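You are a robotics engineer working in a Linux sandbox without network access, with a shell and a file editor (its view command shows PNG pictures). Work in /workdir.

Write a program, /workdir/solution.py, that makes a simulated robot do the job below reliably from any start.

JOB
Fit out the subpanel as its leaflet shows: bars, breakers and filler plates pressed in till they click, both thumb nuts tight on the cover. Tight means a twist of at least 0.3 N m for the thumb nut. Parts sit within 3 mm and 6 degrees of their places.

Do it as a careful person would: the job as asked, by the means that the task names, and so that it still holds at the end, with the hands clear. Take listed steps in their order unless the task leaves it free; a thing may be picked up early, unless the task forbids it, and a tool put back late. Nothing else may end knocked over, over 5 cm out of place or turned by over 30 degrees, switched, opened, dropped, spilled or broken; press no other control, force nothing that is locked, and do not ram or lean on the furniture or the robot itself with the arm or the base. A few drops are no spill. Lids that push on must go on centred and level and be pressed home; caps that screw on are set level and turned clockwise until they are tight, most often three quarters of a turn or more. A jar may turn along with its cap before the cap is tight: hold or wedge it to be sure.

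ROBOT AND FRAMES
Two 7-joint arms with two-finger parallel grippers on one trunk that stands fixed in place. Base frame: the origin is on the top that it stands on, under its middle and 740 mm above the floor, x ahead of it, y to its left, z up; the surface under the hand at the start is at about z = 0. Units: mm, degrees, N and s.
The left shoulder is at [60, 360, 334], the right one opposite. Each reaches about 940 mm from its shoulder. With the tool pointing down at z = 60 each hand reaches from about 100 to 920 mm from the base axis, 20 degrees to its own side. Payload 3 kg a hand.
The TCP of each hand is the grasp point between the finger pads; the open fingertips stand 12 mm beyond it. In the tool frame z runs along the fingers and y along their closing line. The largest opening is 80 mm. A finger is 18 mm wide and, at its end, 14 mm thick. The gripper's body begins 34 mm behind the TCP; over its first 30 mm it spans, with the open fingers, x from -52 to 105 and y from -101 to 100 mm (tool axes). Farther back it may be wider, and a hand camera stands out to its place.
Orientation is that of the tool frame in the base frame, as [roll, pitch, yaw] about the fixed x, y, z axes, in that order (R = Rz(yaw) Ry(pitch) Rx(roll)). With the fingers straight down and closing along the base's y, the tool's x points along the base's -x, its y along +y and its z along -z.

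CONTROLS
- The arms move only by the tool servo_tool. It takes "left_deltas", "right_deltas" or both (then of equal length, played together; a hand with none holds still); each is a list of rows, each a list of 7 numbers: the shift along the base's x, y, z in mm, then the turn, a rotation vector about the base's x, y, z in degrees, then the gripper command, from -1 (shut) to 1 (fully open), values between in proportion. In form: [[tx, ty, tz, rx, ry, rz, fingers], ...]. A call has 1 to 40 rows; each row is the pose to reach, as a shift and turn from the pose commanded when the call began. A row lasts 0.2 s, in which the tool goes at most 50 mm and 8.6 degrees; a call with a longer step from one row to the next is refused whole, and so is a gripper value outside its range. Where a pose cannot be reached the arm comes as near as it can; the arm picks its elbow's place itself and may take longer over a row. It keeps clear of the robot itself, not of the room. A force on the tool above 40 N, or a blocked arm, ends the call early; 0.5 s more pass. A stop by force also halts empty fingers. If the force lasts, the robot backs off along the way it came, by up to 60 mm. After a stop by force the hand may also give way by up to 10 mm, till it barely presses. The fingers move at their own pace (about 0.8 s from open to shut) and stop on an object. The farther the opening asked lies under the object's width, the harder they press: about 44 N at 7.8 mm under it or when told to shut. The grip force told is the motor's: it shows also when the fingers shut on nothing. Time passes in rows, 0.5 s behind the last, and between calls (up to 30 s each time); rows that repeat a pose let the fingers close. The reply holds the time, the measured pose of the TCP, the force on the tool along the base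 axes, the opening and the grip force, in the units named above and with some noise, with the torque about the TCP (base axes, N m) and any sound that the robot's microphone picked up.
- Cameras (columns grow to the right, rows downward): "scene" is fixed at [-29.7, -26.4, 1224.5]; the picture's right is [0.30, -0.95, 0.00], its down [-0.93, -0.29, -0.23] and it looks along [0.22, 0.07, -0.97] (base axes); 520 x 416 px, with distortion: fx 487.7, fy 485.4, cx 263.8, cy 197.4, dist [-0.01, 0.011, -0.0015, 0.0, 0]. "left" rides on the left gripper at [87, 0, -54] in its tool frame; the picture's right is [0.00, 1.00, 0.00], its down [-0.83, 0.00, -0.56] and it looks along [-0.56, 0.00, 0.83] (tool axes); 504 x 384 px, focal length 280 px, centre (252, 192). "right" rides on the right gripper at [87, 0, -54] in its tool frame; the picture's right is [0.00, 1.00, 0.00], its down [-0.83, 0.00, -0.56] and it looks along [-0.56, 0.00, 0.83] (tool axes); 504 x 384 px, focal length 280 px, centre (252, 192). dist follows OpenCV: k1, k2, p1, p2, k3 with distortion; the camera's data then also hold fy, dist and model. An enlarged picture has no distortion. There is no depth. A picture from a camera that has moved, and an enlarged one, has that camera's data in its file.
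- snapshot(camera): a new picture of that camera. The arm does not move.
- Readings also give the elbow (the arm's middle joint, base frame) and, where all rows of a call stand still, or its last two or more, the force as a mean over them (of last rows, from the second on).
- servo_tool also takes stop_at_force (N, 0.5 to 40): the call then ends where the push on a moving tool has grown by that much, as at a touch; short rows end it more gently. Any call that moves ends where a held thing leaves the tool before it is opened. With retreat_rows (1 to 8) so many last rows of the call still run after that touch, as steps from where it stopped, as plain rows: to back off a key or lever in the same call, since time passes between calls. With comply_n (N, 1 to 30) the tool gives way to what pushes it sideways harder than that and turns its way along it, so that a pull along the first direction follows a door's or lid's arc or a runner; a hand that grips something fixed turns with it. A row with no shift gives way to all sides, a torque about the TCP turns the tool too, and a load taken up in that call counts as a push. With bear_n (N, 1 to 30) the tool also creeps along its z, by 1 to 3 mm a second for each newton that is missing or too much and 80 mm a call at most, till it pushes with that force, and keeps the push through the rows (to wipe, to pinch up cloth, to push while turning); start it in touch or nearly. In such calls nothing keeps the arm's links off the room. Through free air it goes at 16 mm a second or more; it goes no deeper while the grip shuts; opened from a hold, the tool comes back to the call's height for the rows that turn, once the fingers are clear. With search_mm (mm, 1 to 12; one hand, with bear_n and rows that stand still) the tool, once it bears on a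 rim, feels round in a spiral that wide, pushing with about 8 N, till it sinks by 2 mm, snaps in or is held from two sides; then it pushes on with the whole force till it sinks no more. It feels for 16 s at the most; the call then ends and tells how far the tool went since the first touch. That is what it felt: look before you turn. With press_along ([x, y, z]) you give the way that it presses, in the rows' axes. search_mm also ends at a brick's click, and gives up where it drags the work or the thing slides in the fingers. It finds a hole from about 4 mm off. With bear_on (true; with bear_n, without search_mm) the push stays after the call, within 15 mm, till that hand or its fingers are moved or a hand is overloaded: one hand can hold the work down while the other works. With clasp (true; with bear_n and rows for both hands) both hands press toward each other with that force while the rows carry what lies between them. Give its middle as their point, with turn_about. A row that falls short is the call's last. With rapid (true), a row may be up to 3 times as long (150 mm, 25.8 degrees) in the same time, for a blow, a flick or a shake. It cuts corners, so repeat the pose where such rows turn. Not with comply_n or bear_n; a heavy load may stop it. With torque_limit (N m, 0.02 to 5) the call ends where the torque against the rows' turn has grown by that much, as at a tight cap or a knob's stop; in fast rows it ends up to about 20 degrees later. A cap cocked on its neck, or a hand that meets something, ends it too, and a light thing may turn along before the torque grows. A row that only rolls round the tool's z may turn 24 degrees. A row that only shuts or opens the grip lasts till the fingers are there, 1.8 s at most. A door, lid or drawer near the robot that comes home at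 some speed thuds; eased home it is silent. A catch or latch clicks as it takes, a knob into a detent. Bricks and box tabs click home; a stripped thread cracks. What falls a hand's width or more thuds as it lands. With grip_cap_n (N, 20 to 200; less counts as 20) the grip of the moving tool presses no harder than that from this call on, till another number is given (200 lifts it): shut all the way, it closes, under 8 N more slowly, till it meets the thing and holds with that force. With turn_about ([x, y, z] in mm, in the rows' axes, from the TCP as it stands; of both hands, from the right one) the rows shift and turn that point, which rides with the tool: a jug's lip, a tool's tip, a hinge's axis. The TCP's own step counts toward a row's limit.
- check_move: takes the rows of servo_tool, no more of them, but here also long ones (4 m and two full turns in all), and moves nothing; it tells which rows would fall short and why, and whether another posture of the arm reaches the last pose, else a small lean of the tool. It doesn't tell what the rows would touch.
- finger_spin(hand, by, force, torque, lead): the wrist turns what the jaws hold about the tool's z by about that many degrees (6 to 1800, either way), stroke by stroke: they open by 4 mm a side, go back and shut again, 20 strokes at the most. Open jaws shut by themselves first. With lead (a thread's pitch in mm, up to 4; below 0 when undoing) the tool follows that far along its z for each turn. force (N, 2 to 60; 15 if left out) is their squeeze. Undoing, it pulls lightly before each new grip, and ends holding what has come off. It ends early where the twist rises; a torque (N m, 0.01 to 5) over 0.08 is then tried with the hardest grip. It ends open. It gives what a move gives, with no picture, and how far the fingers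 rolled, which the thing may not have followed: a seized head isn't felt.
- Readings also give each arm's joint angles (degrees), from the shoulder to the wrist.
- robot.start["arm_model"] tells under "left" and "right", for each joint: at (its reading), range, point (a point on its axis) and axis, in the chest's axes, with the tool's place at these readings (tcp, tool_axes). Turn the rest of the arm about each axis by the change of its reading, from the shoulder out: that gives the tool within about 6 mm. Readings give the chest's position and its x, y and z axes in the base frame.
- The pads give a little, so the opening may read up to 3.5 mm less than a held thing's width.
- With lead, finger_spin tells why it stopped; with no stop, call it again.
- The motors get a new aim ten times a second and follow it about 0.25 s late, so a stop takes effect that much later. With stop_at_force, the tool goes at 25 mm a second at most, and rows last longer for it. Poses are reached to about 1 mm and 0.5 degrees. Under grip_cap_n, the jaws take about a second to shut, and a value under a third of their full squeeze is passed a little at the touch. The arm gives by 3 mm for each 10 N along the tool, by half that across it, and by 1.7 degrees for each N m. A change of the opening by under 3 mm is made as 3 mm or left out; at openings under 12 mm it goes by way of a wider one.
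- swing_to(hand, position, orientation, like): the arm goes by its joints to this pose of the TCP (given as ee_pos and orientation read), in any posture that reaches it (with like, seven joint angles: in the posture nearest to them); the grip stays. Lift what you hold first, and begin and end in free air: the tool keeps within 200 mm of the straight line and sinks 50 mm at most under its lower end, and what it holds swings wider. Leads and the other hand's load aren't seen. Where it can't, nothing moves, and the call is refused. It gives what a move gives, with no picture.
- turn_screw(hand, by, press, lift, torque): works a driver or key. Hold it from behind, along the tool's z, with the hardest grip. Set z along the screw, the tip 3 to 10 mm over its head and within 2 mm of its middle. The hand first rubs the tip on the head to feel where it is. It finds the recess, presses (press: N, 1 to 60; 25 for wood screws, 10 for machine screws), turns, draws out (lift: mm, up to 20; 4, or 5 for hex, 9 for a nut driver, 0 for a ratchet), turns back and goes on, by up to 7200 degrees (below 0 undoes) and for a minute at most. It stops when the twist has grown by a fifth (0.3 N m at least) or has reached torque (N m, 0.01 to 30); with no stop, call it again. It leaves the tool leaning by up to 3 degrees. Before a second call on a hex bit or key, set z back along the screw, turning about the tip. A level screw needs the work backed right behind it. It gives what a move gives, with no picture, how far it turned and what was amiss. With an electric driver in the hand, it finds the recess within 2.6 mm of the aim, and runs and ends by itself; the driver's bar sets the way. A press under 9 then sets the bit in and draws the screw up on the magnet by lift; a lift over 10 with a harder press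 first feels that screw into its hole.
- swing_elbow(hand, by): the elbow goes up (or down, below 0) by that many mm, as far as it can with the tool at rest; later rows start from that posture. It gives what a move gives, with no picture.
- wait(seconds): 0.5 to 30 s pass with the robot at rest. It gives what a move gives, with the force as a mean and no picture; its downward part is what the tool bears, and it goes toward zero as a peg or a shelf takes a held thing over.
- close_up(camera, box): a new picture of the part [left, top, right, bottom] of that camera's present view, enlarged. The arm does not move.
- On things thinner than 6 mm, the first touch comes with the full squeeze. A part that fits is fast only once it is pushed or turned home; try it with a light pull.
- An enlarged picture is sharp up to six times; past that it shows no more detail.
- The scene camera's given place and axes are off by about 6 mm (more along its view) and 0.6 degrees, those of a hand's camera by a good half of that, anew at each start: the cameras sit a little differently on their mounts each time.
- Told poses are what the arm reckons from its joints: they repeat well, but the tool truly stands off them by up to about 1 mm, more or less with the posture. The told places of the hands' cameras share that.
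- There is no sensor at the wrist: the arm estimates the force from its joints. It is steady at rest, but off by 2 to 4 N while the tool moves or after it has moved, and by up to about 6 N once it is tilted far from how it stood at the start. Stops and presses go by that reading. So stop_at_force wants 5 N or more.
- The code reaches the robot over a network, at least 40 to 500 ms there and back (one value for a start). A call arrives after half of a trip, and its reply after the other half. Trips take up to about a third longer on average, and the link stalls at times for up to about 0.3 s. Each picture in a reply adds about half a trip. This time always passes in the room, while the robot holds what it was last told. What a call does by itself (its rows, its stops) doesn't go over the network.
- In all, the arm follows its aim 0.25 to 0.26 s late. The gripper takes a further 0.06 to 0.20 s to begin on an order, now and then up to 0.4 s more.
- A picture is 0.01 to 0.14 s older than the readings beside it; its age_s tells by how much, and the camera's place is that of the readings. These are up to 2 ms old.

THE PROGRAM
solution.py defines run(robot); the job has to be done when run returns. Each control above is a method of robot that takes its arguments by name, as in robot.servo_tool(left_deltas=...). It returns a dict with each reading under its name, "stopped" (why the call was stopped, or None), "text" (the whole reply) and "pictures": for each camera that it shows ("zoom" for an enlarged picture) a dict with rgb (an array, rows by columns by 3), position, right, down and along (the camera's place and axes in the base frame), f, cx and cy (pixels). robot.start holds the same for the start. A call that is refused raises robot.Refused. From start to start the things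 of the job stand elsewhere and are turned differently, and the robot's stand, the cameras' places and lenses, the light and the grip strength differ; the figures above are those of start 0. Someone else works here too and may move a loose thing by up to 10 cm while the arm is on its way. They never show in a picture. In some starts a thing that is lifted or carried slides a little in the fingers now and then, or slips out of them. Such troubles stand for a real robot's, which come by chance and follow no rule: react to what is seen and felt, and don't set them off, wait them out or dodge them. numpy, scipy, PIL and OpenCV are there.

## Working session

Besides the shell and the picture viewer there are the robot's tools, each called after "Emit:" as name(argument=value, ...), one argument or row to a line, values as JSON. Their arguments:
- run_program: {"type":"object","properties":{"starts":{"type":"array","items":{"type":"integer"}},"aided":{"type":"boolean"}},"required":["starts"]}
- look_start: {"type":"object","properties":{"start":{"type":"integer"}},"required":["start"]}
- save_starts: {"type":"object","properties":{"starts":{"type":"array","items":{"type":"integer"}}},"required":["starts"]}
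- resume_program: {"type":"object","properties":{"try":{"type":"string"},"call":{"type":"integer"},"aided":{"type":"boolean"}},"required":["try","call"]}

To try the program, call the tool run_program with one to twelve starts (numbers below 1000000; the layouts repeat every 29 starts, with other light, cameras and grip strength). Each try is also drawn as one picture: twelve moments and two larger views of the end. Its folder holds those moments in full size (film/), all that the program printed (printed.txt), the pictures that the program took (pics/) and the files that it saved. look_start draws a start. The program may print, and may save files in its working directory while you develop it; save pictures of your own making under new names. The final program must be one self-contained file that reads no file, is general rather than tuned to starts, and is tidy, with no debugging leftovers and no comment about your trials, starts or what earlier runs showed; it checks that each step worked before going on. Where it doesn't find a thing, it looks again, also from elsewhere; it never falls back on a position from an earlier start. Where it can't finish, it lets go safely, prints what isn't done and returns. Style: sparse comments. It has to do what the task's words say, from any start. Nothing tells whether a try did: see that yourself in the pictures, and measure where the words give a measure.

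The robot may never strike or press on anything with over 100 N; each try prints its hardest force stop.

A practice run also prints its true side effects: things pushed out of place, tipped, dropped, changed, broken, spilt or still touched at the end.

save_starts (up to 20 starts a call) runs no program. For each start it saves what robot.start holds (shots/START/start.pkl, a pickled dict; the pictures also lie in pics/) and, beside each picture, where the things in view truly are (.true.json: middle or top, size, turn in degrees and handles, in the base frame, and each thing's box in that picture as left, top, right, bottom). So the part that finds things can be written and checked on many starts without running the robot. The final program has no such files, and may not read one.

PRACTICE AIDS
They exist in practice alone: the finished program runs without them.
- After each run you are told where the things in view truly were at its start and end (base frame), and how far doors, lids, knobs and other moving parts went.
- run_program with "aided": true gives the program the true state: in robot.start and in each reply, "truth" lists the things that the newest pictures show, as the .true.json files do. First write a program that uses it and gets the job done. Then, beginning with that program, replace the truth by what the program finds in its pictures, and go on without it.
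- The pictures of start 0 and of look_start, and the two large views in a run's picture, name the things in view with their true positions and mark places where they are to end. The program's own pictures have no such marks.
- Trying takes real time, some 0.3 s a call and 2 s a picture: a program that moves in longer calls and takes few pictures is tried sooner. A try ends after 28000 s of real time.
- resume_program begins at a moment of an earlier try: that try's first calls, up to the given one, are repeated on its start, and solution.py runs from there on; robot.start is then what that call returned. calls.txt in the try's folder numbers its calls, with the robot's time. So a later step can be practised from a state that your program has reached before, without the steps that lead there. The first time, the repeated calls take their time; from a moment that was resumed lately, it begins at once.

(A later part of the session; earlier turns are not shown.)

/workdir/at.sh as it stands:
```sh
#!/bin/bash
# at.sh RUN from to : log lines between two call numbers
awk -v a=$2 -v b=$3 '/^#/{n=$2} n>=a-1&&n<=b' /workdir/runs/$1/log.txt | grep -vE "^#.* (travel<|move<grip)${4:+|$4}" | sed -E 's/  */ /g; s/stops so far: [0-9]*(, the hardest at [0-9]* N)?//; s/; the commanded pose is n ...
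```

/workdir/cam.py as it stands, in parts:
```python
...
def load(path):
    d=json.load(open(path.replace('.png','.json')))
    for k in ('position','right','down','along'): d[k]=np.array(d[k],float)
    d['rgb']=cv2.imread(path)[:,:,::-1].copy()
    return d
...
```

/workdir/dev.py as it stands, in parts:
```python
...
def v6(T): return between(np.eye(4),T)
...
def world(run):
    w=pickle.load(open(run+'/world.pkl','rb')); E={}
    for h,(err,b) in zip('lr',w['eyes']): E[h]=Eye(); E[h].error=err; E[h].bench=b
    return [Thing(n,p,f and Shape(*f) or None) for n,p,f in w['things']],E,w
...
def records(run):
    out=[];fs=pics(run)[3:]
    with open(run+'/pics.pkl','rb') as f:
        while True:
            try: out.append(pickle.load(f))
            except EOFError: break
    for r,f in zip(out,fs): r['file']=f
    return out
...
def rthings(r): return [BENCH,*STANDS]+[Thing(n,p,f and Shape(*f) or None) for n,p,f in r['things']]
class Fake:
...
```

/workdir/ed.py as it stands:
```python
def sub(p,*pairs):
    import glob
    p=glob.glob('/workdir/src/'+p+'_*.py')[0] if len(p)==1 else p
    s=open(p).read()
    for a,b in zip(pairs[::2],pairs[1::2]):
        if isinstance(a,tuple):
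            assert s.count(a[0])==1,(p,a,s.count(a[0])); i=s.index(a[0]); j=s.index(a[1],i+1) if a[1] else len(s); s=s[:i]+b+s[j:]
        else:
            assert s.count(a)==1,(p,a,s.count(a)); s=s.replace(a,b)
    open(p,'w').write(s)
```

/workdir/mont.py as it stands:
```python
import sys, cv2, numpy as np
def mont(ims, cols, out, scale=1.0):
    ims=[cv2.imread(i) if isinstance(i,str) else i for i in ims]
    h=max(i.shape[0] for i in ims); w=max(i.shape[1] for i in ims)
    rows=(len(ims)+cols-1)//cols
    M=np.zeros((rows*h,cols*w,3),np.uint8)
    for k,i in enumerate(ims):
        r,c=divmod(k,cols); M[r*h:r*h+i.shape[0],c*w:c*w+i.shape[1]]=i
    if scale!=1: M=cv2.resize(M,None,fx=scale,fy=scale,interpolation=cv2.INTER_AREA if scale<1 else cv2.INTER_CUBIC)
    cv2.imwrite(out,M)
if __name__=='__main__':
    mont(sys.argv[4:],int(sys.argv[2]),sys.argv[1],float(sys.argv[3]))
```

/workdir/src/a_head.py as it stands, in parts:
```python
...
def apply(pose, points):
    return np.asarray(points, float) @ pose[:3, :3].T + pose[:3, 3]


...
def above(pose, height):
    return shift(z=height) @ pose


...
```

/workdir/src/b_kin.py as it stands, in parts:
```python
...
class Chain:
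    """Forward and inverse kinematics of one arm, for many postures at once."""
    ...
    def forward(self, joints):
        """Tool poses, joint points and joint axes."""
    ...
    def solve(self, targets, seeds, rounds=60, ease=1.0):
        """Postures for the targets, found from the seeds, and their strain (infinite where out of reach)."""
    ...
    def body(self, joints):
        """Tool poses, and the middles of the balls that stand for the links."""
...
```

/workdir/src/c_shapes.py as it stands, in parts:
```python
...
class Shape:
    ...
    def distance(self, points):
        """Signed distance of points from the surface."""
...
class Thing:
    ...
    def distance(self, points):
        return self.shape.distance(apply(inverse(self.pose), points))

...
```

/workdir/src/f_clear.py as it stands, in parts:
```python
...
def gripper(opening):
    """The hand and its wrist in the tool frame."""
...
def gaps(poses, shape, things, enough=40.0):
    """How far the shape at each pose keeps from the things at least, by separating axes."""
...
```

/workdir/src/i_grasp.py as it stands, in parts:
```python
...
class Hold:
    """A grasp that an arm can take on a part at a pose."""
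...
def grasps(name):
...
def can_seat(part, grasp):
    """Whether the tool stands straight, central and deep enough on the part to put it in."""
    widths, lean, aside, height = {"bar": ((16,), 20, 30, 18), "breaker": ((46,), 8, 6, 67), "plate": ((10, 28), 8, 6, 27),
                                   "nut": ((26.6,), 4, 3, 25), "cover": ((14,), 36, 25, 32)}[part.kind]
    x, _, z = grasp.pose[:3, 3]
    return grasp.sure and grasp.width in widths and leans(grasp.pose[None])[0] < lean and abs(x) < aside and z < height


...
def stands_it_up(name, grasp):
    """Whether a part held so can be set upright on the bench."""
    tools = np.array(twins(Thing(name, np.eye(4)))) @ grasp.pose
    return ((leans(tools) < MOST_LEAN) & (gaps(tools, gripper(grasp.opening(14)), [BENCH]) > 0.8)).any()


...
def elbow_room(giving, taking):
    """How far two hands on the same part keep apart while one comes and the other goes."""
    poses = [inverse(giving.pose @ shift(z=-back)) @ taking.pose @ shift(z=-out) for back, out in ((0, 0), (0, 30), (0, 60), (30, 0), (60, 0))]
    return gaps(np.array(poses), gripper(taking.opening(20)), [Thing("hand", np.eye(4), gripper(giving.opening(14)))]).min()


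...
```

```bash
cd /workdir && W=190 ./at.sh 028_start105 1176 1262 | grep -vE "^#" | head -48; cat src/c_shapes.py | sed -n '1,210p'
```

```text
SETBACK 1175 the right arm did not get through: stopped (right hand): the held thing left the tool
SETBACK 1175 the filler plate slipped out of the fingers
>> take_stock [425.49 -97.55] ['filler plate']
 locate 0.8s ['filler plate'] [408.11 -101.61 15. ] -> filler plate [408.76 -98.67 10.07] z [0.15 0.83 -0.53] x [-0.09 -0.52 -0.85] 0.77
>> pick filler plate [408.76 -98.67 10.07] left 13.7 56 [-6.79 0. 1.11] [0.5 -0. 0.87]
 locate 1.0s ['filler plate'] [408.76 -98.67 10.07] -> filler plate [407.7 -96.45 10.07] z [0.15 0.84 -0.53] x [-0.09 -0.52 -0.85] 0.88
 gauge 0.0s True 1.0 1.0 [-8.17 -0.11 2.07] [0.5 0. 0.87]
>> set_down [420. -180. 22.] [0. 0. -1.]
 gauge 0.1s True 0.83 0.83 [-8.37 -0.24 2.18] [0.5 0. 0.87]
 gauge 0.1s True 1.0 1.0 [-8.47 -0.15 2.26] [0.5 0. 0.87]
 locate 0.7s ['filler plate'] [420. -180. 11.] -> filler plate [421.19 -179.91 11. ] z [0. 0. -1.] x [-1. -0.01 -0. ] 0.94
>> pick filler plate [421.19 -179.91 11. ] right 13.34 56 [-4.8 0. 2.08] [0.26 -0. 0.97]
 locate 0.6s ['filler plate'] [421.19 -179.91 11. ] -> filler plate [422.12 -181.51 11. ] z [-0. 0. -1.] x [-1. -0. 0.] 0.99
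 gauge 0.1s True 0.83 0.83 [-5.76 0.04 2.09] [0.26 -0. 0.97]
>> set_down [460. -240. 22.] [0. 0. -1.]
 gauge 0.1s True 0.83 0.83 [-5.83 0.08 1.95] [0.26 -0. 0.97]
 gauge 0.1s True 0.84 0.84 [-5.81 0.07 1.82] [0.26 -0. 0.97]
 locate 0.7s ['filler plate'] [460. -240. 11.] -> filler plate [460.85 -240.97 11. ] z [-0. 0. -1.] x [-1. -0. 0.] 0.96
>> pick filler plate [460.85 -240.97 11. ] right 13.03 56 [-4.8 0. 2.08] [0.26 -0. 0.97]
 locate 0.8s ['filler plate'] [460.85 -240.97 11. ] -> filler plate [460.77 -240.89 11. ] z [-0. 0. -1.] x [-1. -0.01 0. ] 0.96
 gauge 0.1s True 0.84 0.84 [-5.86 0.02 2.08] [0.26 -0. 0.97]
>> set_down [460. -240. 22.] [0. 0. -1.]
 gauge 0.1s True 0.84 0.84 [-5.79 0.07 1.94] [0.26 -0. 0.97]
 gauge 0.1s True 0.84 0.84 [-5.73 0.07 1.83] [0.26 -0. 0.97]
 locate 0.7s ['filler plate'] [460. -240. 11.] -> filler plate [461.08 -241.34 11. ] z [-0. -0. -1.] x [-1. -0. 0.] 0.97
>> pick filler plate [461.08 -241.34 11. ] right 13.03 56 [-4.8 0. 2.08] [0.26 -0. 0.97]
 locate 0.7s ['filler plate'] [461.08 -241.34 11. ] -> filler plate [460.95 -241.15 11. ] z [-0. -0. -1.] x [-1. 0. 0.] 0.96
 gauge 0.1s True 0.87 0.87 [-6.46 0.04 2.17] [0.26 -0. 0.97]
>> set_down [460. -240. 22.] [0. 0. -1.]


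# ---------------------------------------------------------------- shapes

TABLE, BLACK, WHITE, RED, BLUE, YELLOW, GREEN, BRASS, COPPER, GREY, WOOD, METAL, ANY = range(13)


class Shape:
    """Painted blocks (paint, x span, y span, z span); an axis as a fifth entry makes a cylinder of one."""

    def __init__(self, *blocks):
        self.blocks, self.paints = blocks, np.array([block[0] for block in blocks])
        spans = np.array([block[1:4] for block in blocks], float)
        self.middles, self.halves = spans.mean(2), np.abs(spans[..., 1] - spans[..., 0]) / 2
        self.round = np.array([[len(block) > 4 and axis != block[4] for axis in range(3)] for block in blocks])
        self.low, self.high = spans.min((0, 2)), spans.max((0, 2))
        self.middle, self.radius = (self.low + self.high) / 2, np.linalg.norm(self.high - self.low) / 2
        self.corners = np.array(list(itertools.product(*zip(self.low, self.high))))
        self.solids = [values[self.halves.min(1) > 0.3] for values in (self.middles, self.halves, self.round)]

    def joined(self, other, place):
        return Shape(*self.blocks, *[(block[0], *np.add(block[1:4], np.reshape(place, (3, 1))), *block[4:]) for block in other.blocks])

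    def cast(self, origin, rays):
        """Distance along each ray to the first block, and that block's paint."""
        start = (origin - self.middles).T[..., None]
        rays = rays.T + 1e-9
        mid, half = -start / rays[:, None], self.halves.T[..., None] / np.abs(rays[:, None])
        near, far = (mid - half).max(0), (mid + half).min(0)
        curved = self.round.any(1)
        if curved.any():
            point = ((origin - self.middles) * self.round)[curved]
            square = self.round[curved] @ rays ** 2
            centre = -point @ rays / square
            gap = (point ** 2).sum(1) - (self.halves * self.round)[curved].max(1) ** 2
            spread = centre ** 2 - gap[:, None] / square
            spread = np.where(spread > 0, np.sqrt(np.abs(spread)), -1)
            near[curved], far[curved] = np.maximum(near[curved], centre - spread), np.minimum(far[curved], centre + spread)
        near[(near > far) | (near < 0)] = np.inf
        return near.min(0), self.paints[near.argmin(0)]

    def distance(self, points):
        """Signed distance of points from the surface."""
        best = np.full(points.shape[:-1], np.inf)
        for middle, half, curved in zip(*self.solids):
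            gap = np.abs(points - middle) - half
            if curved.any():
                radial = np.linalg.norm((points - middle)[..., curved], axis=-1) - half[curved][0]
                gap = np.stack([radial, gap[..., ~curved][..., 0]], -1)
            best = np.minimum(best, np.linalg.norm(np.maximum(gap, 0), axis=-1) + np.minimum(gap.max(-1), 0))
        return best

    def edges(self):
        """Points along all edges, with the edges' directions."""
        points, ways = [], []
        spacing = np.clip(self.radius / 30, 1.2, 3.0)
        for middle, half, curved in zip(self.middles, self.halves, self.round):
            sides = [(-1, 1) if size > 0.3 else (0,) for size in half]
            if curved.any():
                angles = np.linspace(0, 2 * np.pi, int(2 * np.pi * half[curved][0] / spacing) + 8, endpoint=False)
                (a, b), axis = np.eye(3)[curved], np.argmin(curved)
                ring = np.outer(np.cos(angles), a) + np.outer(np.sin(angles), b)
                for side in sides[axis]:
                    points.append(middle + half * (ring + side * np.eye(3)[axis]))
                    ways.append(np.cross(np.eye(3)[axis], ring))
                for along in np.linspace(-1, 1, int(2 * half[axis] / spacing) + 1)[1:-1]:
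                    points.append(middle + half * (ring[::4] + along * np.eye(3)[axis]))
                    ways.append(np.tile(np.eye(3)[axis], (len(points[-1]), 1)))
                continue
            for axis in np.flatnonzero(half > 1.6):
                along = np.linspace(-1, 1, int(2 * half[axis] / spacing) + 3)[1:-1]
                for corner in itertools.product(*[(0,) if k == axis else sides[k] for k in range(3)]):
                    points.append(middle + half * (corner + np.outer(along, np.eye(3)[axis])))
                    ways.append(np.tile(np.eye(3)[axis], (len(along), 1)))
        points, ways = np.concatenate(points), np.concatenate(ways)
        outside = self.distance(points) > -0.2
        return points[outside], ways[outside]

    def skin(self):
        """Points spread over the surface, with their normals and paints."""
        found, spacing = [], np.cbrt(np.prod(self.high - self.low)) / 7
        for normal in (X, Y, Z, -X, -Y, -Z):
            ticks = [[0] if way else np.linspace(low, high, 2 * round((high - low) / spacing) + 1)[1::2]
                     for low, high, way in zip(self.low, self.high, normal)]
            origin = self.middle + 1e4 * normal
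            rays = unit(np.array(list(itertools.product(*ticks))) - origin)
            found += [(origin + depth * ray, normal, paint) for ray, depth, paint in zip(rays, *self.cast(origin, rays)) if depth < np.inf]
        return [np.array(values) for values in zip(*found)]


def span(half, middle=0.0):
    return middle - half, middle + half


PITCH, ROW_Y, PLATE_Z, RIM_Z = 25.4, 28.0, 15.0, 61.0
HOLDER_X, HOLDER_Y, HOLDER_Z = 66.0, -52.0, 29.0
STUD_X, STUD_Y, STUD_TOP = 151.0, -20.0, 81.0
SLOTS = (np.arange(10) - 4.5) * PITCH


def breaker(paint, poles=1):
    half = poles * PITCH / 2 - 0.2
    return Shape((BLACK, span(half), span(38), (0, 44)),
                 (paint, span(half), span(23), (44, 58)),
                 (BLACK, span(half - 6.3), (-8.5, -1), (58, 69)),
                 (WHITE, span(0.1, half), (-29.5, 17.5), (15.6, 38)))


def bar(paint, screws):
    return Shape((paint, span(50), span(8), (0, 10)),
                 (METAL, span(48), span(5.5), (10, 21.5)),
                 *[(screws, span(3, x), span(3), (21.5, 24), 2) for x in range(-40, 41, 10)],
                 *[(BLACK, span(2.3, x), span(0.1, y), span(2.3, 15.8), 1) for x in range(-40, 41, 10) for y in (-5.5, 5.5)])


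def panel():
    blocks = [(GREY, span(168), span(88), (0, 3)), (BLACK, span(131), span(44.2, ROW_Y), (3, PLATE_Z))]
    blocks += [(paint, span(1.1, x), span(7, 48.5), z) for x in SLOTS for paint, z in ((BLACK, (PLATE_Z, 27)), (COPPER, span(0.1, 27)))]
    for side, paint in ((-1, WHITE), (1, GREEN)):
        x = side * HOLDER_X
        blocks += [(GREY, span(1, side * 169), span(90), (0, RIM_Z)), (GREY, span(168), span(1, side * 89), (0, RIM_Z)),
                   (BLACK, span(131), span(2.7, ROW_Y + side * 41.5), (PLATE_Z, 23)),
                   (BLACK, span(50, x), span(10, HOLDER_Y), (3, HOLDER_Z)),
                   (paint, span(25, x), span(6, HOLDER_Y), span(0.1, HOLDER_Z)),
                   (GREY, (side * 141, side * 168), span(12, STUD_Y), (RIM_Z - 2, RIM_Z)),
                   (GREY, span(3, side * STUD_X), span(3, STUD_Y), (RIM_Z, STUD_TOP), 2)]
    return Shape(*blocks)


def finger_blocks(opening, margin=0.0):
    inner = opening / 2 - margin
    steps = [(9, 0, 14, -6, 12), (9.5, 7, 19, -14, -6), (10, 11, 24, -22, -14), (10.5, 11, 27, -36, -22)]
    return [(ANY, span(half + margin), (side * (inner + near), side * (inner + far + 2 * margin)), (back, front + margin))
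            for half, near, far, back, front in steps for side in (-1, 1)]


SHAPES = {
    "white bar": bar(WHITE, METAL),
    "green bar": bar(GREEN, GREEN),
    "main breaker": breaker(WHITE, 2),
    "red breaker": breaker(RED),
    "blue breaker": breaker(BLUE),
    "yellow breaker": breaker(YELLOW),
    "filler plate": Shape((BLACK, span(11), span(23.3), (0, 7.5)),
                          (BLACK, span(12.4), span(28), (7.5, 10)),
                          (BLACK, span(5), span(14), (10, 22))),
    "thumb nut": Shape((BRASS, span(13.2), span(13.2), (6, 18), 2), (BRASS, span(8), span(8), (0, 6), 2),
                       *[(BLACK, span(3.2), span(3.2), span(0.1, z), 2) for z in (0, 18)]),
    "cover": Shape((GREY, span(170), (-90, ROW_Y - 24.3), (0, 3)), (GREY, span(170), (ROW_Y + 24.3, 90), (0, 3)),
                   *[(GREY, (side * 128.4, side * 170), span(24.3, ROW_Y), (0, 3)) for side in (-1, 1)],
                   *[(ANY, span(3.6, side * STUD_X), span(3.6, STUD_Y), span(0.1, 3), 2) for side in (-1, 1)],
                   (BLACK, span(35), span(7, -21), (3, 25)),
                   (WHITE, span(45, -85), span(14, -64), span(0.1, 3)),
                   (YELLOW, span(45, 85), span(14, -64), span(0.1, 3))),
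    "panel": panel(),
    "rest": Shape((WOOD, span(10), span(110), (0, 18)), *[(WOOD, span(85), span(10, y), (0, 18)) for y in (-120, 120)]),
    "leaflet": Shape((WHITE, span(210), (0, 300), (-3, 0)), (ANY, span(208), (0, 300), (-170, -3))),
}


@dataclass(eq=False)
class Thing:
    name: str
    pose: np.ndarray
    shape: Shape = None
    trust: float = 1.0

    def __post_init__(self):
        self.shape = self.shape or SHAPES[self.name]

    @property
    def kind(self):
        return self.name.split()[-1]

    @property
    def middle(self):
        return apply(self.pose, self.shape.middle)

    def distance(self, points):
        return self.shape.distance(apply(inverse(self.pose), points))

    def at(self, pose):
        return Thing(self.name, pose, self.shape)


BENCH = Thing("bench", np.eye(4), Shape((TABLE, (-100, 900), span(1000), (-40, 0))))
CLUTTER = BENCH.at(shift(z=65))
STANDS = [Thing("back of the bench", shift(750) @ turn(Y, 28), Shape((ANY, (0, 150), span(1000), (0, 300)))),
          Thing("mast", np.eye(4), Shape((ANY, span(57), span(57), (0, 70), 2), (ANY, (-130, 76), span(36), (60, 105)),
                                         (ANY, (-150, 25), span(25), (105, 900)))),
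          *[Thing("arm base", shift(60, y, 0), Shape((ANY, span(76), span(76), (0, 400), 2),
                                                     (ANY, (-155, 0), span(96), (0, 22)),
                                                     (ANY, (-140, 0), span(76), (0, 140)))) for y in (360, -360)]]
FEET = [Thing("foot of an arm", shift(60, y, 0), Shape((ANY, span(76), span(76), (0, 150), 2), (ANY, (-140, 0), span(76), (0, 140))))
        for y in (360, -360)]


def cast(things, origin, rays):
    """Distance, paint and index of the first thing along each ray."""
    depth, paint, which = np.full(len(rays), np.inf), np.full(len(rays), ANY), np.full(len(rays), -1)
    for index, thing in enumerate(things):
        towards = thing.middle - origin
        near = np.flatnonzero(towards @ towards - np.maximum(rays @ towards, 0) ** 2 < thing.shape.radius ** 2)
        if len(near):
            distance, colour = thing.shape.cast(apply(inverse(thing.pose), origin), rays[near] @ thing.pose[:3, :3])
            first = distance < depth[near]
            depth[near[first]], paint[near[first]], which[near[first]] = distance[first], colour[first], index
    return depth, paint, which
```

```bash
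cd /workdir && python3 - <<'E'
from ed import sub
sub('k',('''        """How many more grasps the part needs''','''    def best_pick'''),'''        """How many more grasps the part needs before it goes in, and the next one, unless the part is first set down."""
        for put in puts:
            if put.arm is arm and put.grasp is grasp:
                return 0, put
        if stands_it_up(name, grasp):
            return 1, None
        if name.endswith("breaker"):
            return 2, None
        upright = Thing(name, np.eye(4))
        stands = [Hold(2, arm.other, take, upright.pose) for take in grasps(name) if can_seat(upright, take)]
        for (moves, takes), least in itertools.product(((1.6, puts), (2.6, stands)), (12, 7, 3)):
            for take in takes:
                if take.arm is not arm and elbow_room(grasp, take.grasp) > least:
                    return moves - least / 20, take
        return 3, None

''')
E
W=200 ./at.sh 028_start97 283 297; cat vw.py
```

```text
# 282 l move<feel<set_down 626.1 [567.8 438.7 41.8] F [-1. -2.2 -1. ] w 44.1 s10
# 283 l look<gauge<gauge close_up
 gauge 0.1s True 0.94 0.94 [0.75 -38.67 21.92] [-0.87 0.5 -0. ]
# 284 l move<feel<set_down 630.2 [567.9 438.6 25.1] F [-1.4 -0.4 1. ] w 44.1 s7
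# 286 l move<set_down<g 633.0 [567.1 442.5 24.3] F [0.3 -1.9 0.7] w 57.9 
# 287 l move<dip<__exit__ 636.0 [567.2 442.1 125.8] F [-0.6 -1.6 2.1] w 57.9 
# 289 l look<confirm<set_down close_up
 locate 1.1s ['main breaker'] [580. 400. 25.25] -> main breaker [580.27 400.76 25.25] z [1. -0. 0.] x [-0. 0. 1.] 0.92
>> pick main breaker [580.27 400.76 25.25] left 7.61 46 [0. 0. 59.85] [-0.71 -0. -0.71]
# 290 l swing<travel<hover 642.8 [610.4 400.4 124.8] F [0.2 1.6 2.4] w 80.1 
# 293 l look<confirm<pick close_up
 locate 1.1s ['main breaker'] [580.27 400.76 25.25] -> main breaker [580.12 401.24 25.25] z [1. -0. 0.] x [-0. 0. 1.] 0.92
# 295 l move<feel<pick 651.3 [614. 403.1 100. ] F [-0.8 1.9 3.7] w 62.1 s10 the left forearm leant on something, up to 38 N hardest press of base, trunk or arm so far: 32 N  stopped in row 8 (left han
# 296 l move<dip<__exit__ 653.1 [614.3 402.4 124.4] F [-0.4 -0.3 1.8] w 62.1 hardest press of base, trunk or arm so far: 32 N 
SETBACK 296 the main breaker was missed
>> take_stock [580.12 401.24] ['main breaker']
# 297 l swing<travel<face 655.4 [594.4 401.2 249.5] F [0.7 0.4 2. ] w 62.1 hardest press of base, trunk or arm so far: 32 N 
"""vw.py RUN cols scale n n n : pictures with the believed things (before the picture) drawn -> tmp/a.png"""
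from dev import *
run='runs/'+sys.argv[1]; R={r['n']:r for r in records(run)}; ims=[]; ns=sorted(R)
for a in sys.argv[4:]:
    raw=a.endswith('r'); n=int(a.rstrip('r')); n=min(ns,key=lambda k:abs(k-n)); r=R[n]; v=rview(r); T=rthings(r); sc=float(sys.argv[3])*504/v.size[0]
    im=cv2.resize(v.rgb[:,:,::-1],None,fx=sc,fy=sc,interpolation=cv2.INTER_AREA)
    if not raw:
        for t in ([Thing(r['load'][0],v.fingers.pose@r['load'][1])] if r['load'] else T[5:]):
            try: im=overlay(v,t,[o for o in T if o is not t],scale=sc,im=im)
            except Exception as e: pass
    cv2.putText(im,f"{n} {r['hand'][0]} {r['who'][5:]}",(3,14),0,.45,(0,255,255),1); ims.append(im)
c=int(sys.argv[2]); h,w=max(i.shape[0] for i in ims),max(i.shape[1] for i in ims); M=np.zeros((h*-(-len(ims)//c),w*c,3),np.uint8)
for k,i in enumerate(ims): M[k//c*h:k//c*h+i.shape[0],k%c*w:k%c*w+i.shape[1]]=i
cv2.imwrite('tmp/a.png',M)
```

View /workdir/runs/028_start97/film.png

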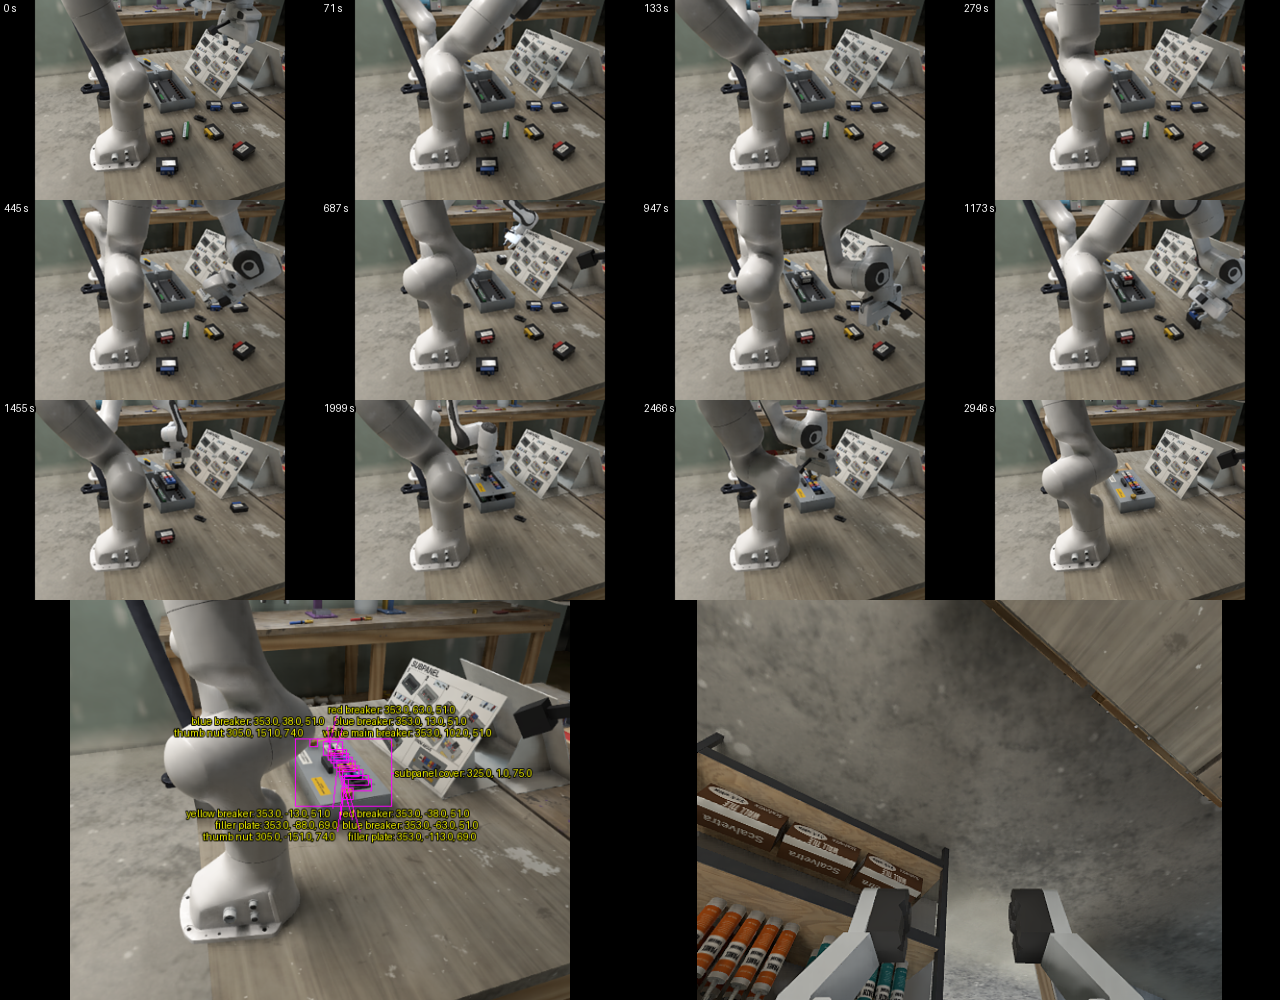

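```bash
cd /workdir && grep -c "leant" runs/02[468]*/log.txt | grep -v ":0"; cat src/b_kin.py src/f_clear.py; cat dev.py | head -60
```

```text
runs/028_start97/log.txt:3


# ---------------------------------------------------------------- kinematics

class Chain:
    """Forward and inverse kinematics of one arm, for many postures at once."""

    RADII = np.array([68, 68, 66, 66, 66, 62, 62, 62, 62, 62, 50, 58, 58])
    LEEWAY = np.array([7, 7, 7, 3, 7, 7, 7])

    def __init__(self, start, hand):
        model = start["arm_model"][hand]
        chest = shift(*start["chest position"])
        chest[:3, :3] = np.transpose(start["chest axes"])
        self.zero = np.array(model["at"])
        self.low, self.high = np.transpose(model["range"])
        self.points = apply(chest, model["point"])
        self.axes = unit(np.array(model["axis"]) @ chest[:3, :3].T)
        self.skews = np.cross(np.eye(3)[None], self.axes[:, None])
        tool = shift(*model["tcp"])
        tool[:3, :3] = np.transpose(model["tool_axes"])
        self.tool = chest @ tool

    def forward(self, joints):
        """Tool poses, joint points and joint axes."""
        angles = np.radians(np.atleast_2d(joints) - self.zero)
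        frame = np.tile(np.eye(4), (len(angles), 1, 1))
        points, axes = [], []
        for angle, point, axis, skew in zip(angles.T, self.points, self.axes, self.skews):
            points.append(frame[:, :3, :3] @ point + frame[:, :3, 3])
            axes.append(frame[:, :3, :3] @ axis)
            link = np.tile(np.eye(4), (len(angles), 1, 1))
            link[:, :3, :3] += np.sin(angle)[:, None, None] * skew + (1 - np.cos(angle))[:, None, None] * (skew @ skew)
            link[:, :3, 3] = point - link[:, :3, :3] @ point
            frame = frame @ link
        return frame @ self.tool, np.stack(points, 1), np.stack(axes, 1)

    def strain(self, joints):
        """How awkward the postures are, and the slope of that by joint."""
        over = np.maximum(0, joints - self.high + 25) + np.minimum(0, joints - self.low - 25)
        weights = np.array([0.3, 0, 1, 0, 0.3, 0, 0.03]) / 90 ** 2
        return ((over / 15) ** 2 + weights * joints ** 2).sum(-1), 2 * over / 15 ** 2 + 2 * weights * joints

    def solve(self, targets, seeds, rounds=60, ease=1.0):
        """Postures for the targets, found from the seeds, and their strain (infinite where out of reach)."""
        targets = np.asarray(targets)
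        joints = np.array(np.broadcast_to(seeds, (len(targets), 7)), float)
        for left in range(rounds, 0, -1):
            tools, points, axes = self.forward(joints)
            spin = Rotation.from_matrix(targets[:, :3, :3] @ tools[:, :3, :3].transpose(0, 2, 1)).as_rotvec()
            error = np.concatenate([(targets[:, :3, 3] - tools[:, :3, 3]) / 400, spin], 1)
            jacobian_t = np.concatenate([np.cross(axes, tools[:, None, :3, 3] - points) / 400, axes], 2)
            jacobian = jacobian_t.transpose(0, 2, 1)
            relax = np.radians(np.clip(-250 * ease * self.strain(joints)[1], -5, 5)) * (left > 6)
            rest = error - (jacobian @ relax[..., None])[..., 0]
            solved = np.linalg.solve(jacobian @ jacobian_t + 1e-3 * np.eye(6), rest[..., None])
            step = np.degrees((jacobian_t @ solved)[..., 0] + relax)
            step /= np.maximum(1, np.abs(step).max(1, keepdims=True) / 20)
            joints = np.clip(joints + step, self.low + self.LEEWAY, self.high - self.LEEWAY)
        reached = np.linalg.norm(error, axis=1) < 0.004
        return joints, np.where(reached, self.strain(joints)[0], np.inf)

    def seeds(self, targets):
        """Postures to start the search from: three rolls of the wrist, with the elbow up or out to either side."""
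        reach = targets[:, :2, 3] - 150 * targets[:, :2, 2] - self.points[0, :2]
        seeds = np.array([[-side, -10, side, 130, 0, 60, (self.low[6] + self.high[6]) / 2 + roll]
                          for side in (0, -70, 70) for roll in (-110, 0, 110)])[:, None].repeat(len(targets), 1)
        seeds[3:, :, 1] = np.where(np.linalg.norm(reach, axis=1) < 350, -45, 30)
        seeds[..., 0] += np.degrees(np.arctan2(reach[:, 1], reach[:, 0])) * np.sign(self.axes[0, 2])
        return np.clip(seeds, self.low + 10, self.high - 10)

    def body(self, joints):
        """Tool poses, and the middles of the balls that stand for the links."""
        tools, points, axes = self.forward(joints)
        shoulder, upper, elbow, wrist = points.transpose(1, 0, 2)[1:5]
        forearm = axes[:, 4] * ((wrist - elbow) * axes[:, 4]).sum(1, keepdims=True)
        return tools, np.stack([shoulder - 60 * axes[:, 1], shoulder + 60 * axes[:, 1],
                                *[shoulder + share * (upper - shoulder) for share in (0.35, 0.6, 0.85)],
                                elbow - 50 * axes[:, 3], elbow + 50 * axes[:, 3],
                                *[wrist - share * forearm for share in (0.85, 0.6, 0.38)],
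                                wrist - 0.2 * forearm + 55 * axes[:, 5], wrist + 70 * axes[:, 5], wrist], 1)


# ---------------------------------------------------------------- clearance

@functools.lru_cache(maxsize=None)
def gripper(opening):
    """The hand and its wrist in the tool frame."""
    return Shape(*finger_blocks(opening),
                 (ANY, span(18), span(100), (-42, -34)), (ANY, span(20.5), span(102), (-64, -42)),
                 (ANY, span(25), span(104), (-110, -64)), (ANY, (-53, -20), span(18), (-84, -45)),
                 (ANY, (74, 107), span(14), (-84, -48)), (ANY, (20, 80), span(6), (-105, -68)),
                 (ANY, span(33), (-90, 0), (-156, -112)), (ANY, span(8), (0, 104), (-130, -110)),
                 (ANY, span(46), span(46), (-290, -108), 2))


def extent(axes, halves, curved):
    parts = np.abs(axes) * halves[:, None]
    return (parts * ~curved[:, None]).sum(2) + np.linalg.norm(parts * curved[:, None], axis=2)


def gaps(poses, shape, things, enough=40.0):
    """How far the shape at each pose keeps from the things at least, by separating axes."""
    least = np.full(len(poses), float(enough))
    middles, halves, curved = shape.solids
    places = poses[:, :3, :3] @ shape.middle + poses[:, :3, 3]
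    for thing in things:
        near = np.flatnonzero(np.linalg.norm(places - thing.middle, axis=1) < shape.radius + thing.shape.radius + least)
        local = inverse(thing.pose) @ poses[near]
        frames = local[:, :3, :3].transpose(0, 2, 1)
        their_middles, their_halves, their_curved = thing.shape.solids
        offsets = (middles @ frames + local[:, None, :3, 3])[:, :, None] - their_middles
        rough = (np.abs(offsets) - (halves @ np.abs(frames))[:, :, None] - their_halves).max(3)
        index, own, their = np.nonzero(rough < least[near, None, None])
        offset, frame = offsets[index, own, their][:, None], frames[index]
        closest = offset - np.clip(offset @ frame.transpose(0, 2, 1), -halves[own, None], halves[own, None]) @ frame
        crossed = np.cross(np.eye(3)[:, None], frame[:, None]).reshape(-1, 9, 3)
        axes = np.concatenate([np.broadcast_to(np.eye(3), frame.shape), frame, crossed, closest * their_curved[their, None]], 1)
        axes = np.where(np.abs(axes).max(2, keepdims=True) > 1e-4, unit(axes), Z)
        gap = (np.abs((axes * offset).sum(2)) - extent(axes, their_halves[their], their_curved[their])
               - extent(axes @ frame.transpose(0, 2, 1), halves[own], curved[own]))
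        np.minimum.at(least, near[index], gap.max(1))
    return least
import glob,json,sys,time,pickle
for _f in sorted(glob.glob('/workdir/src/[a-w]_*.py')): exec(compile(open(_f).read(),_f,'exec'))
from cam import load
from mont import mont
np.set_printoptions(precision=2,suppress=True,linewidth=200)
def pics(run): return sorted(glob.glob(run+'/pics/*.png'),key=lambda f:int(f.split('/')[-1].split('_')[0]))
def overlay(view,thing,others=(BENCH,),reach=1.5,scale=1,im=None):
    e=find_edges(view,thing,others,reach)
    if im is None: im=cv2.resize(view.rgb[:,:,::-1],None,fx=scale,fy=scale,interpolation=cv2.INTER_CUBIC)
    m=e.misses(thing.pose)
    for p,r,w in zip(view.project(apply(thing.pose,e.points)),m,e.weight):
        cv2.circle(im,tuple(np.round(((p+.5)*scale-.5)*16).astype(int).tolist()),14,(0,255,0) if abs(r)<.5 and w>.1 else (0,0,255),-1,cv2.LINE_AA,4)
    return im
def v6(T): return between(np.eye(4),T)
NAMES={'white neutral bar':'white bar','green ground bar':'green bar','white main breaker':'main breaker','subpanel cover':'cover'}
def truth_poses(t):
    """candidate poses of a truth entry"""
    n=NAMES.get(t['name'],t['name'])
    if n not in SHAPES: return n,[]
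    sh=SHAPES[n]; c=np.array(t['centre'],float)
    if 'breaker' in n and t['tilt']>45: Rs=[turn(Z,t['yaw']+k)@turn(Y,-90) for k in range(0,360,10)]; c[2]=sh.halves[0][0]
    elif 'bar' in n and t['tilt']>45: Rs=[turn(Z,t['yaw'])@turn(X,s*t['tilt']) for s in (1,-1)]; c[2]=7.4
    else: Rs=[turn(Z,t['yaw'])]
    return n,[shift(*c)@R@shift(*-sh.middle) for R in Rs]
import re,os
def calls(run,pat):
    """(number, hand) of picture calls whose log line matches"""
    return [(int(l.split()[1]),l.split()[2]) for l in open(run+'/log.txt') if l.startswith('#') and re.search(pat,l) and ('close_up' in l or 'snapshot' in l)]
def picfile(run,n):
    ns=[c[0] for c in calls(run,'')]; return pics(run)[3:][ns.index(n)]
def world(run):
    w=pickle.load(open(run+'/world.pkl','rb')); E={}
    for h,(err,b) in zip('lr',w['eyes']): E[h]=Eye(); E[h].error=err; E[h].bench=b
    return [Thing(n,p,f and Shape(*f) or None) for n,p,f in w['things']],E,w
def after(run,pat,cpat='close_up|snapshot'):
    """(call number, hand, line) of the last picture before each log line that matches"""
    out=[];last=None
    for l in open(run+'/log.txt'):
        if l.startswith('#') and re.search(cpat,l): last=(int(l.split()[1]),l.split()[2])
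        if re.search(pat,l) and last: out.append((*last,' '.join(l.split())))
    return out
def records(run):
    out=[];fs=pics(run)[3:]
    with open(run+'/pics.pkl','rb') as f:
        while True:
            try: out.append(pickle.load(f))
            except EOFError: break
    for r,f in zip(out,fs): r['file']=f
    return out
def rview(r,eye=None):
    if eye is None: eye=Eye(); eye.error=r['error']; eye.bench=r['bench']
    return View(load(r['file']),eye,r['width'])
def rthings(r): return [BENCH,*STANDS]+[Thing(n,p,f and Shape(*f) or None) for n,p,f in r['things']]
class Fake:
    def __init__(s,n): s.start=pickle.load(open(f'/workdir/shots/{n%29}/start.pkl','rb'))
```

```bash
cd /workdir && export OMP_NUM_THREADS=1; sed -n '60,90p' dev.py; cat > tmp/m1.py <<'E'
import sys; sys.path.insert(0,'/workdir')
from dev import *
run='runs/028_start97'
R={r['n']:r for r in records(run)}
r=R[293]; T=rthings(r); ch=Chain(Fake(97).start,'left')
tool=ch.forward(r['joints'])[0][0]
j=ch.solve(above(tool,-25)[None],r['joints'],12,0)[0]
tools,balls=ch.body(j); print(j,tools[0]); print(balls[0][7:])
for t in T[:8]:
    print(t.name,v6(t.pose),(t.distance(balls[0])-Chain.RADII)[5:].round(),gaps(tools,gripper(62),[t],200))
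for run in sorted(glob.glob('runs/028*')):
    w=pickle.load(open(run+'/world.pkl','rb'))
    L=[Thing(n,p) for n,p,f in w['things'] if n=='leaflet'][0]
    tr=[(k,v['yaw'],v.get('size')) for k,v in w['truth'].items() if k!='last' and 'leaflet' in k[0]]
    print(run[-8:],apply(L.pose,(0,150,0)),tr)
E
python3 tmp/m1.py
```

```text
[[-2.82 47.16 -0.69 82.41 -2.08 95.64 -2.82]] [[ -0.7    0.    -0.71 610.41]
 [ -0.     1.     0.   401.39]
 [  0.71   0.    -0.7   99.34]
 [  0.     0.     0.     1.  ]]
[[444.44 380.48 515.34]
 [518.31 385.24 454.21]
 [583.32 389.43 400.41]
 [634.63 447.79 358.41]
 [693.22 466.58 310.05]
 [695.6  396.67 307.48]]
bench [0. 0. 0. 0. 0. 0.] [426. 427. 453. 392. 338. 308. 252. 249.] [84.42]
back of the bench [750.   0.   0.   0.  28.   0.] [520. 525. 450. 356. 273. 220. 138. 134.] [39.9]
mast [0. 0. 0. 0. 0. 0.] [381. 450. 488. 549. 605. 689. 722. 687.] [200.]
arm base [ 60. 360.   0.   0.   0.   0.] [172. 172. 268. 325. 386. 455. 508. 503.] [200.]
arm base [  60. -360.    0.    0.    0.    0.] [612. 702. 705. 739. 776. 865. 907. 854.] [200.]
panel [324.47   1.     0.11  -0.11   0.13 -90.17] [381. 429. 439. 398. 375. 412. 418. 378.] [186.34]
leaflet [558.56  67.62   0.07  49.98 -45.21 -75.3 ] [336. 361. 292. 203. 131. 138. 124.  58.] [5.76]
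cover [292.78 409.26  11.93   1.96   5.41 106.05] [394. 393. 431. 397. 369. 379. 375. 359.] [194.5]
start100 [643.53  30.43 132.45] [(('leaflet', (670.0, 31.0, 133.0)), -90.0, [420.0, 193.0, 265.0])]
start105 [636.41 129.37 132.51] [(('leaflet', (663.0, 130.0, 133.0)), -90.0, [420.0, 193.0, 265.0])]
start106 [589.68 141.41 132.47] [(('leaflet', (614.0, 140.0, 133.0)), -90.0, [420.0, 193.0, 265.0]), (('manifold leaflet', (836.0, 130.0, 133.0)), 90.0, [420.0, 193.0, 265.0])]
_start89 [644.35 108.62 132.52] [(('leaflet', (671.0, 108.0, 133.0)), -90.0, [420.0, 193.0, 265.0])]
_start90 [591.97 306.61 132.47] [(('leaflet', (618.0, 307.0, 133.0)), -89.0, [420.0, 193.0, 265.0])]
_start92 [632.81 289.66 132.49] [(('leaflet', (659.0, 289.0, 133.0)), -90.0, [420.0, 193.0, 265.0])]
_start93 [636.84 240.52 132.5 ] [(('leaflet', (664.0, 240.0, 133.0)), -90.0, [420.0, 193.0, 265.0])]
_start94 [639.5  262.84 132.51] [(('leaflet', (666.0, 263.0, 133.0)), -88.0, [420.0, 193.0, 265.0])]
_start96 [646.42 192.78 132.53] [(('leaflet', (673.0, 193.0, 133.0)), -90.0, [420.0, 193.0, 265.0])]
_start97 [628.69  74.64 132.48] [(('leaflet', (653.0, 77.0, 133.0)), -84.0, [420.0, 193.0, 265.0])]
_start98 [644.07 249.83 132.5 ] [(('leaflet', (669.0, 249.0, 133.0)), -90.0, [420.0, 193.0, 265.0])]
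_start99 [627.67 256.4  132.5 ] [(('leaflet', (654.0, 256.0, 133.0)), -90.0, [420.0, 193.0, 265.0])]
```

```bash
cd /workdir && export OMP_NUM_THREADS=1; grep -E "^# (295|307|318) " runs/028_start97/log.txt | cut -c1-420; ls runs/028_start97/film | head -20; python3 - <<'E'
import cv2,glob,numpy as np
a=cv2.imread(sorted(glob.glob('/workdir/runs/028_start97/pics/*scene.png'))[0])
f=sorted(glob.glob('/workdir/runs/028_start97/film/*.png'))
b=cv2.imread(f[5]); b=cv2.resize(b,None,fx=520/b.shape[0],fy=520/b.shape[0]); a=cv2.resize(a,None,fx=1.25,fy=1.25)
cv2.imwrite('/workdir/tmp/a.png',np.hstack([a,b]))
E
```

```text
# 295 l move<feel<pick 651.3 [614.  403.1 100. ] F [-0.8  1.9  3.7] w 62.1 {'stop_at_force': 10.0} the left forearm leant on something, up to 38 N hardest press of base, trunk or arm so far: 32 N stops so far: 1 stopped in row 8 (left hand): the arm was blocked (forearm on something outside); the commanded pose is now the measured one
# 307 l move<feel<pick 674.8 [615.6 401.5 100.4] F [1.1 1.4 3.5] w 62.1 {'stop_at_force': 10.0} the left forearm leant on something, up to 44 N hardest press of base, trunk or arm so far: 42 N stops so far: 2 stopped in row 8 (left hand): the arm was blocked (forearm on something outside); the commanded pose is now the measured one
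# 318 l move<feel<pick 695.8 [614.7 402.9  99.6] F [1.2 0.2 2.4] w 62.1 {'stop_at_force': 10.0} the left forearm leant on something, up to 45 N hardest press of base, trunk or arm so far: 44 N stops so far: 3 stopped in row 8 (left hand): the arm was blocked; the commanded pose is now the measured one
00_0s.png
01_71s.png
02_133s.png
03_279s.png
04_445s.png
05_687s.png
06_947s.png
07_1173s.png
08_1455s.png
09_1999s.png
10_2466s.png
11_2946s.png
```

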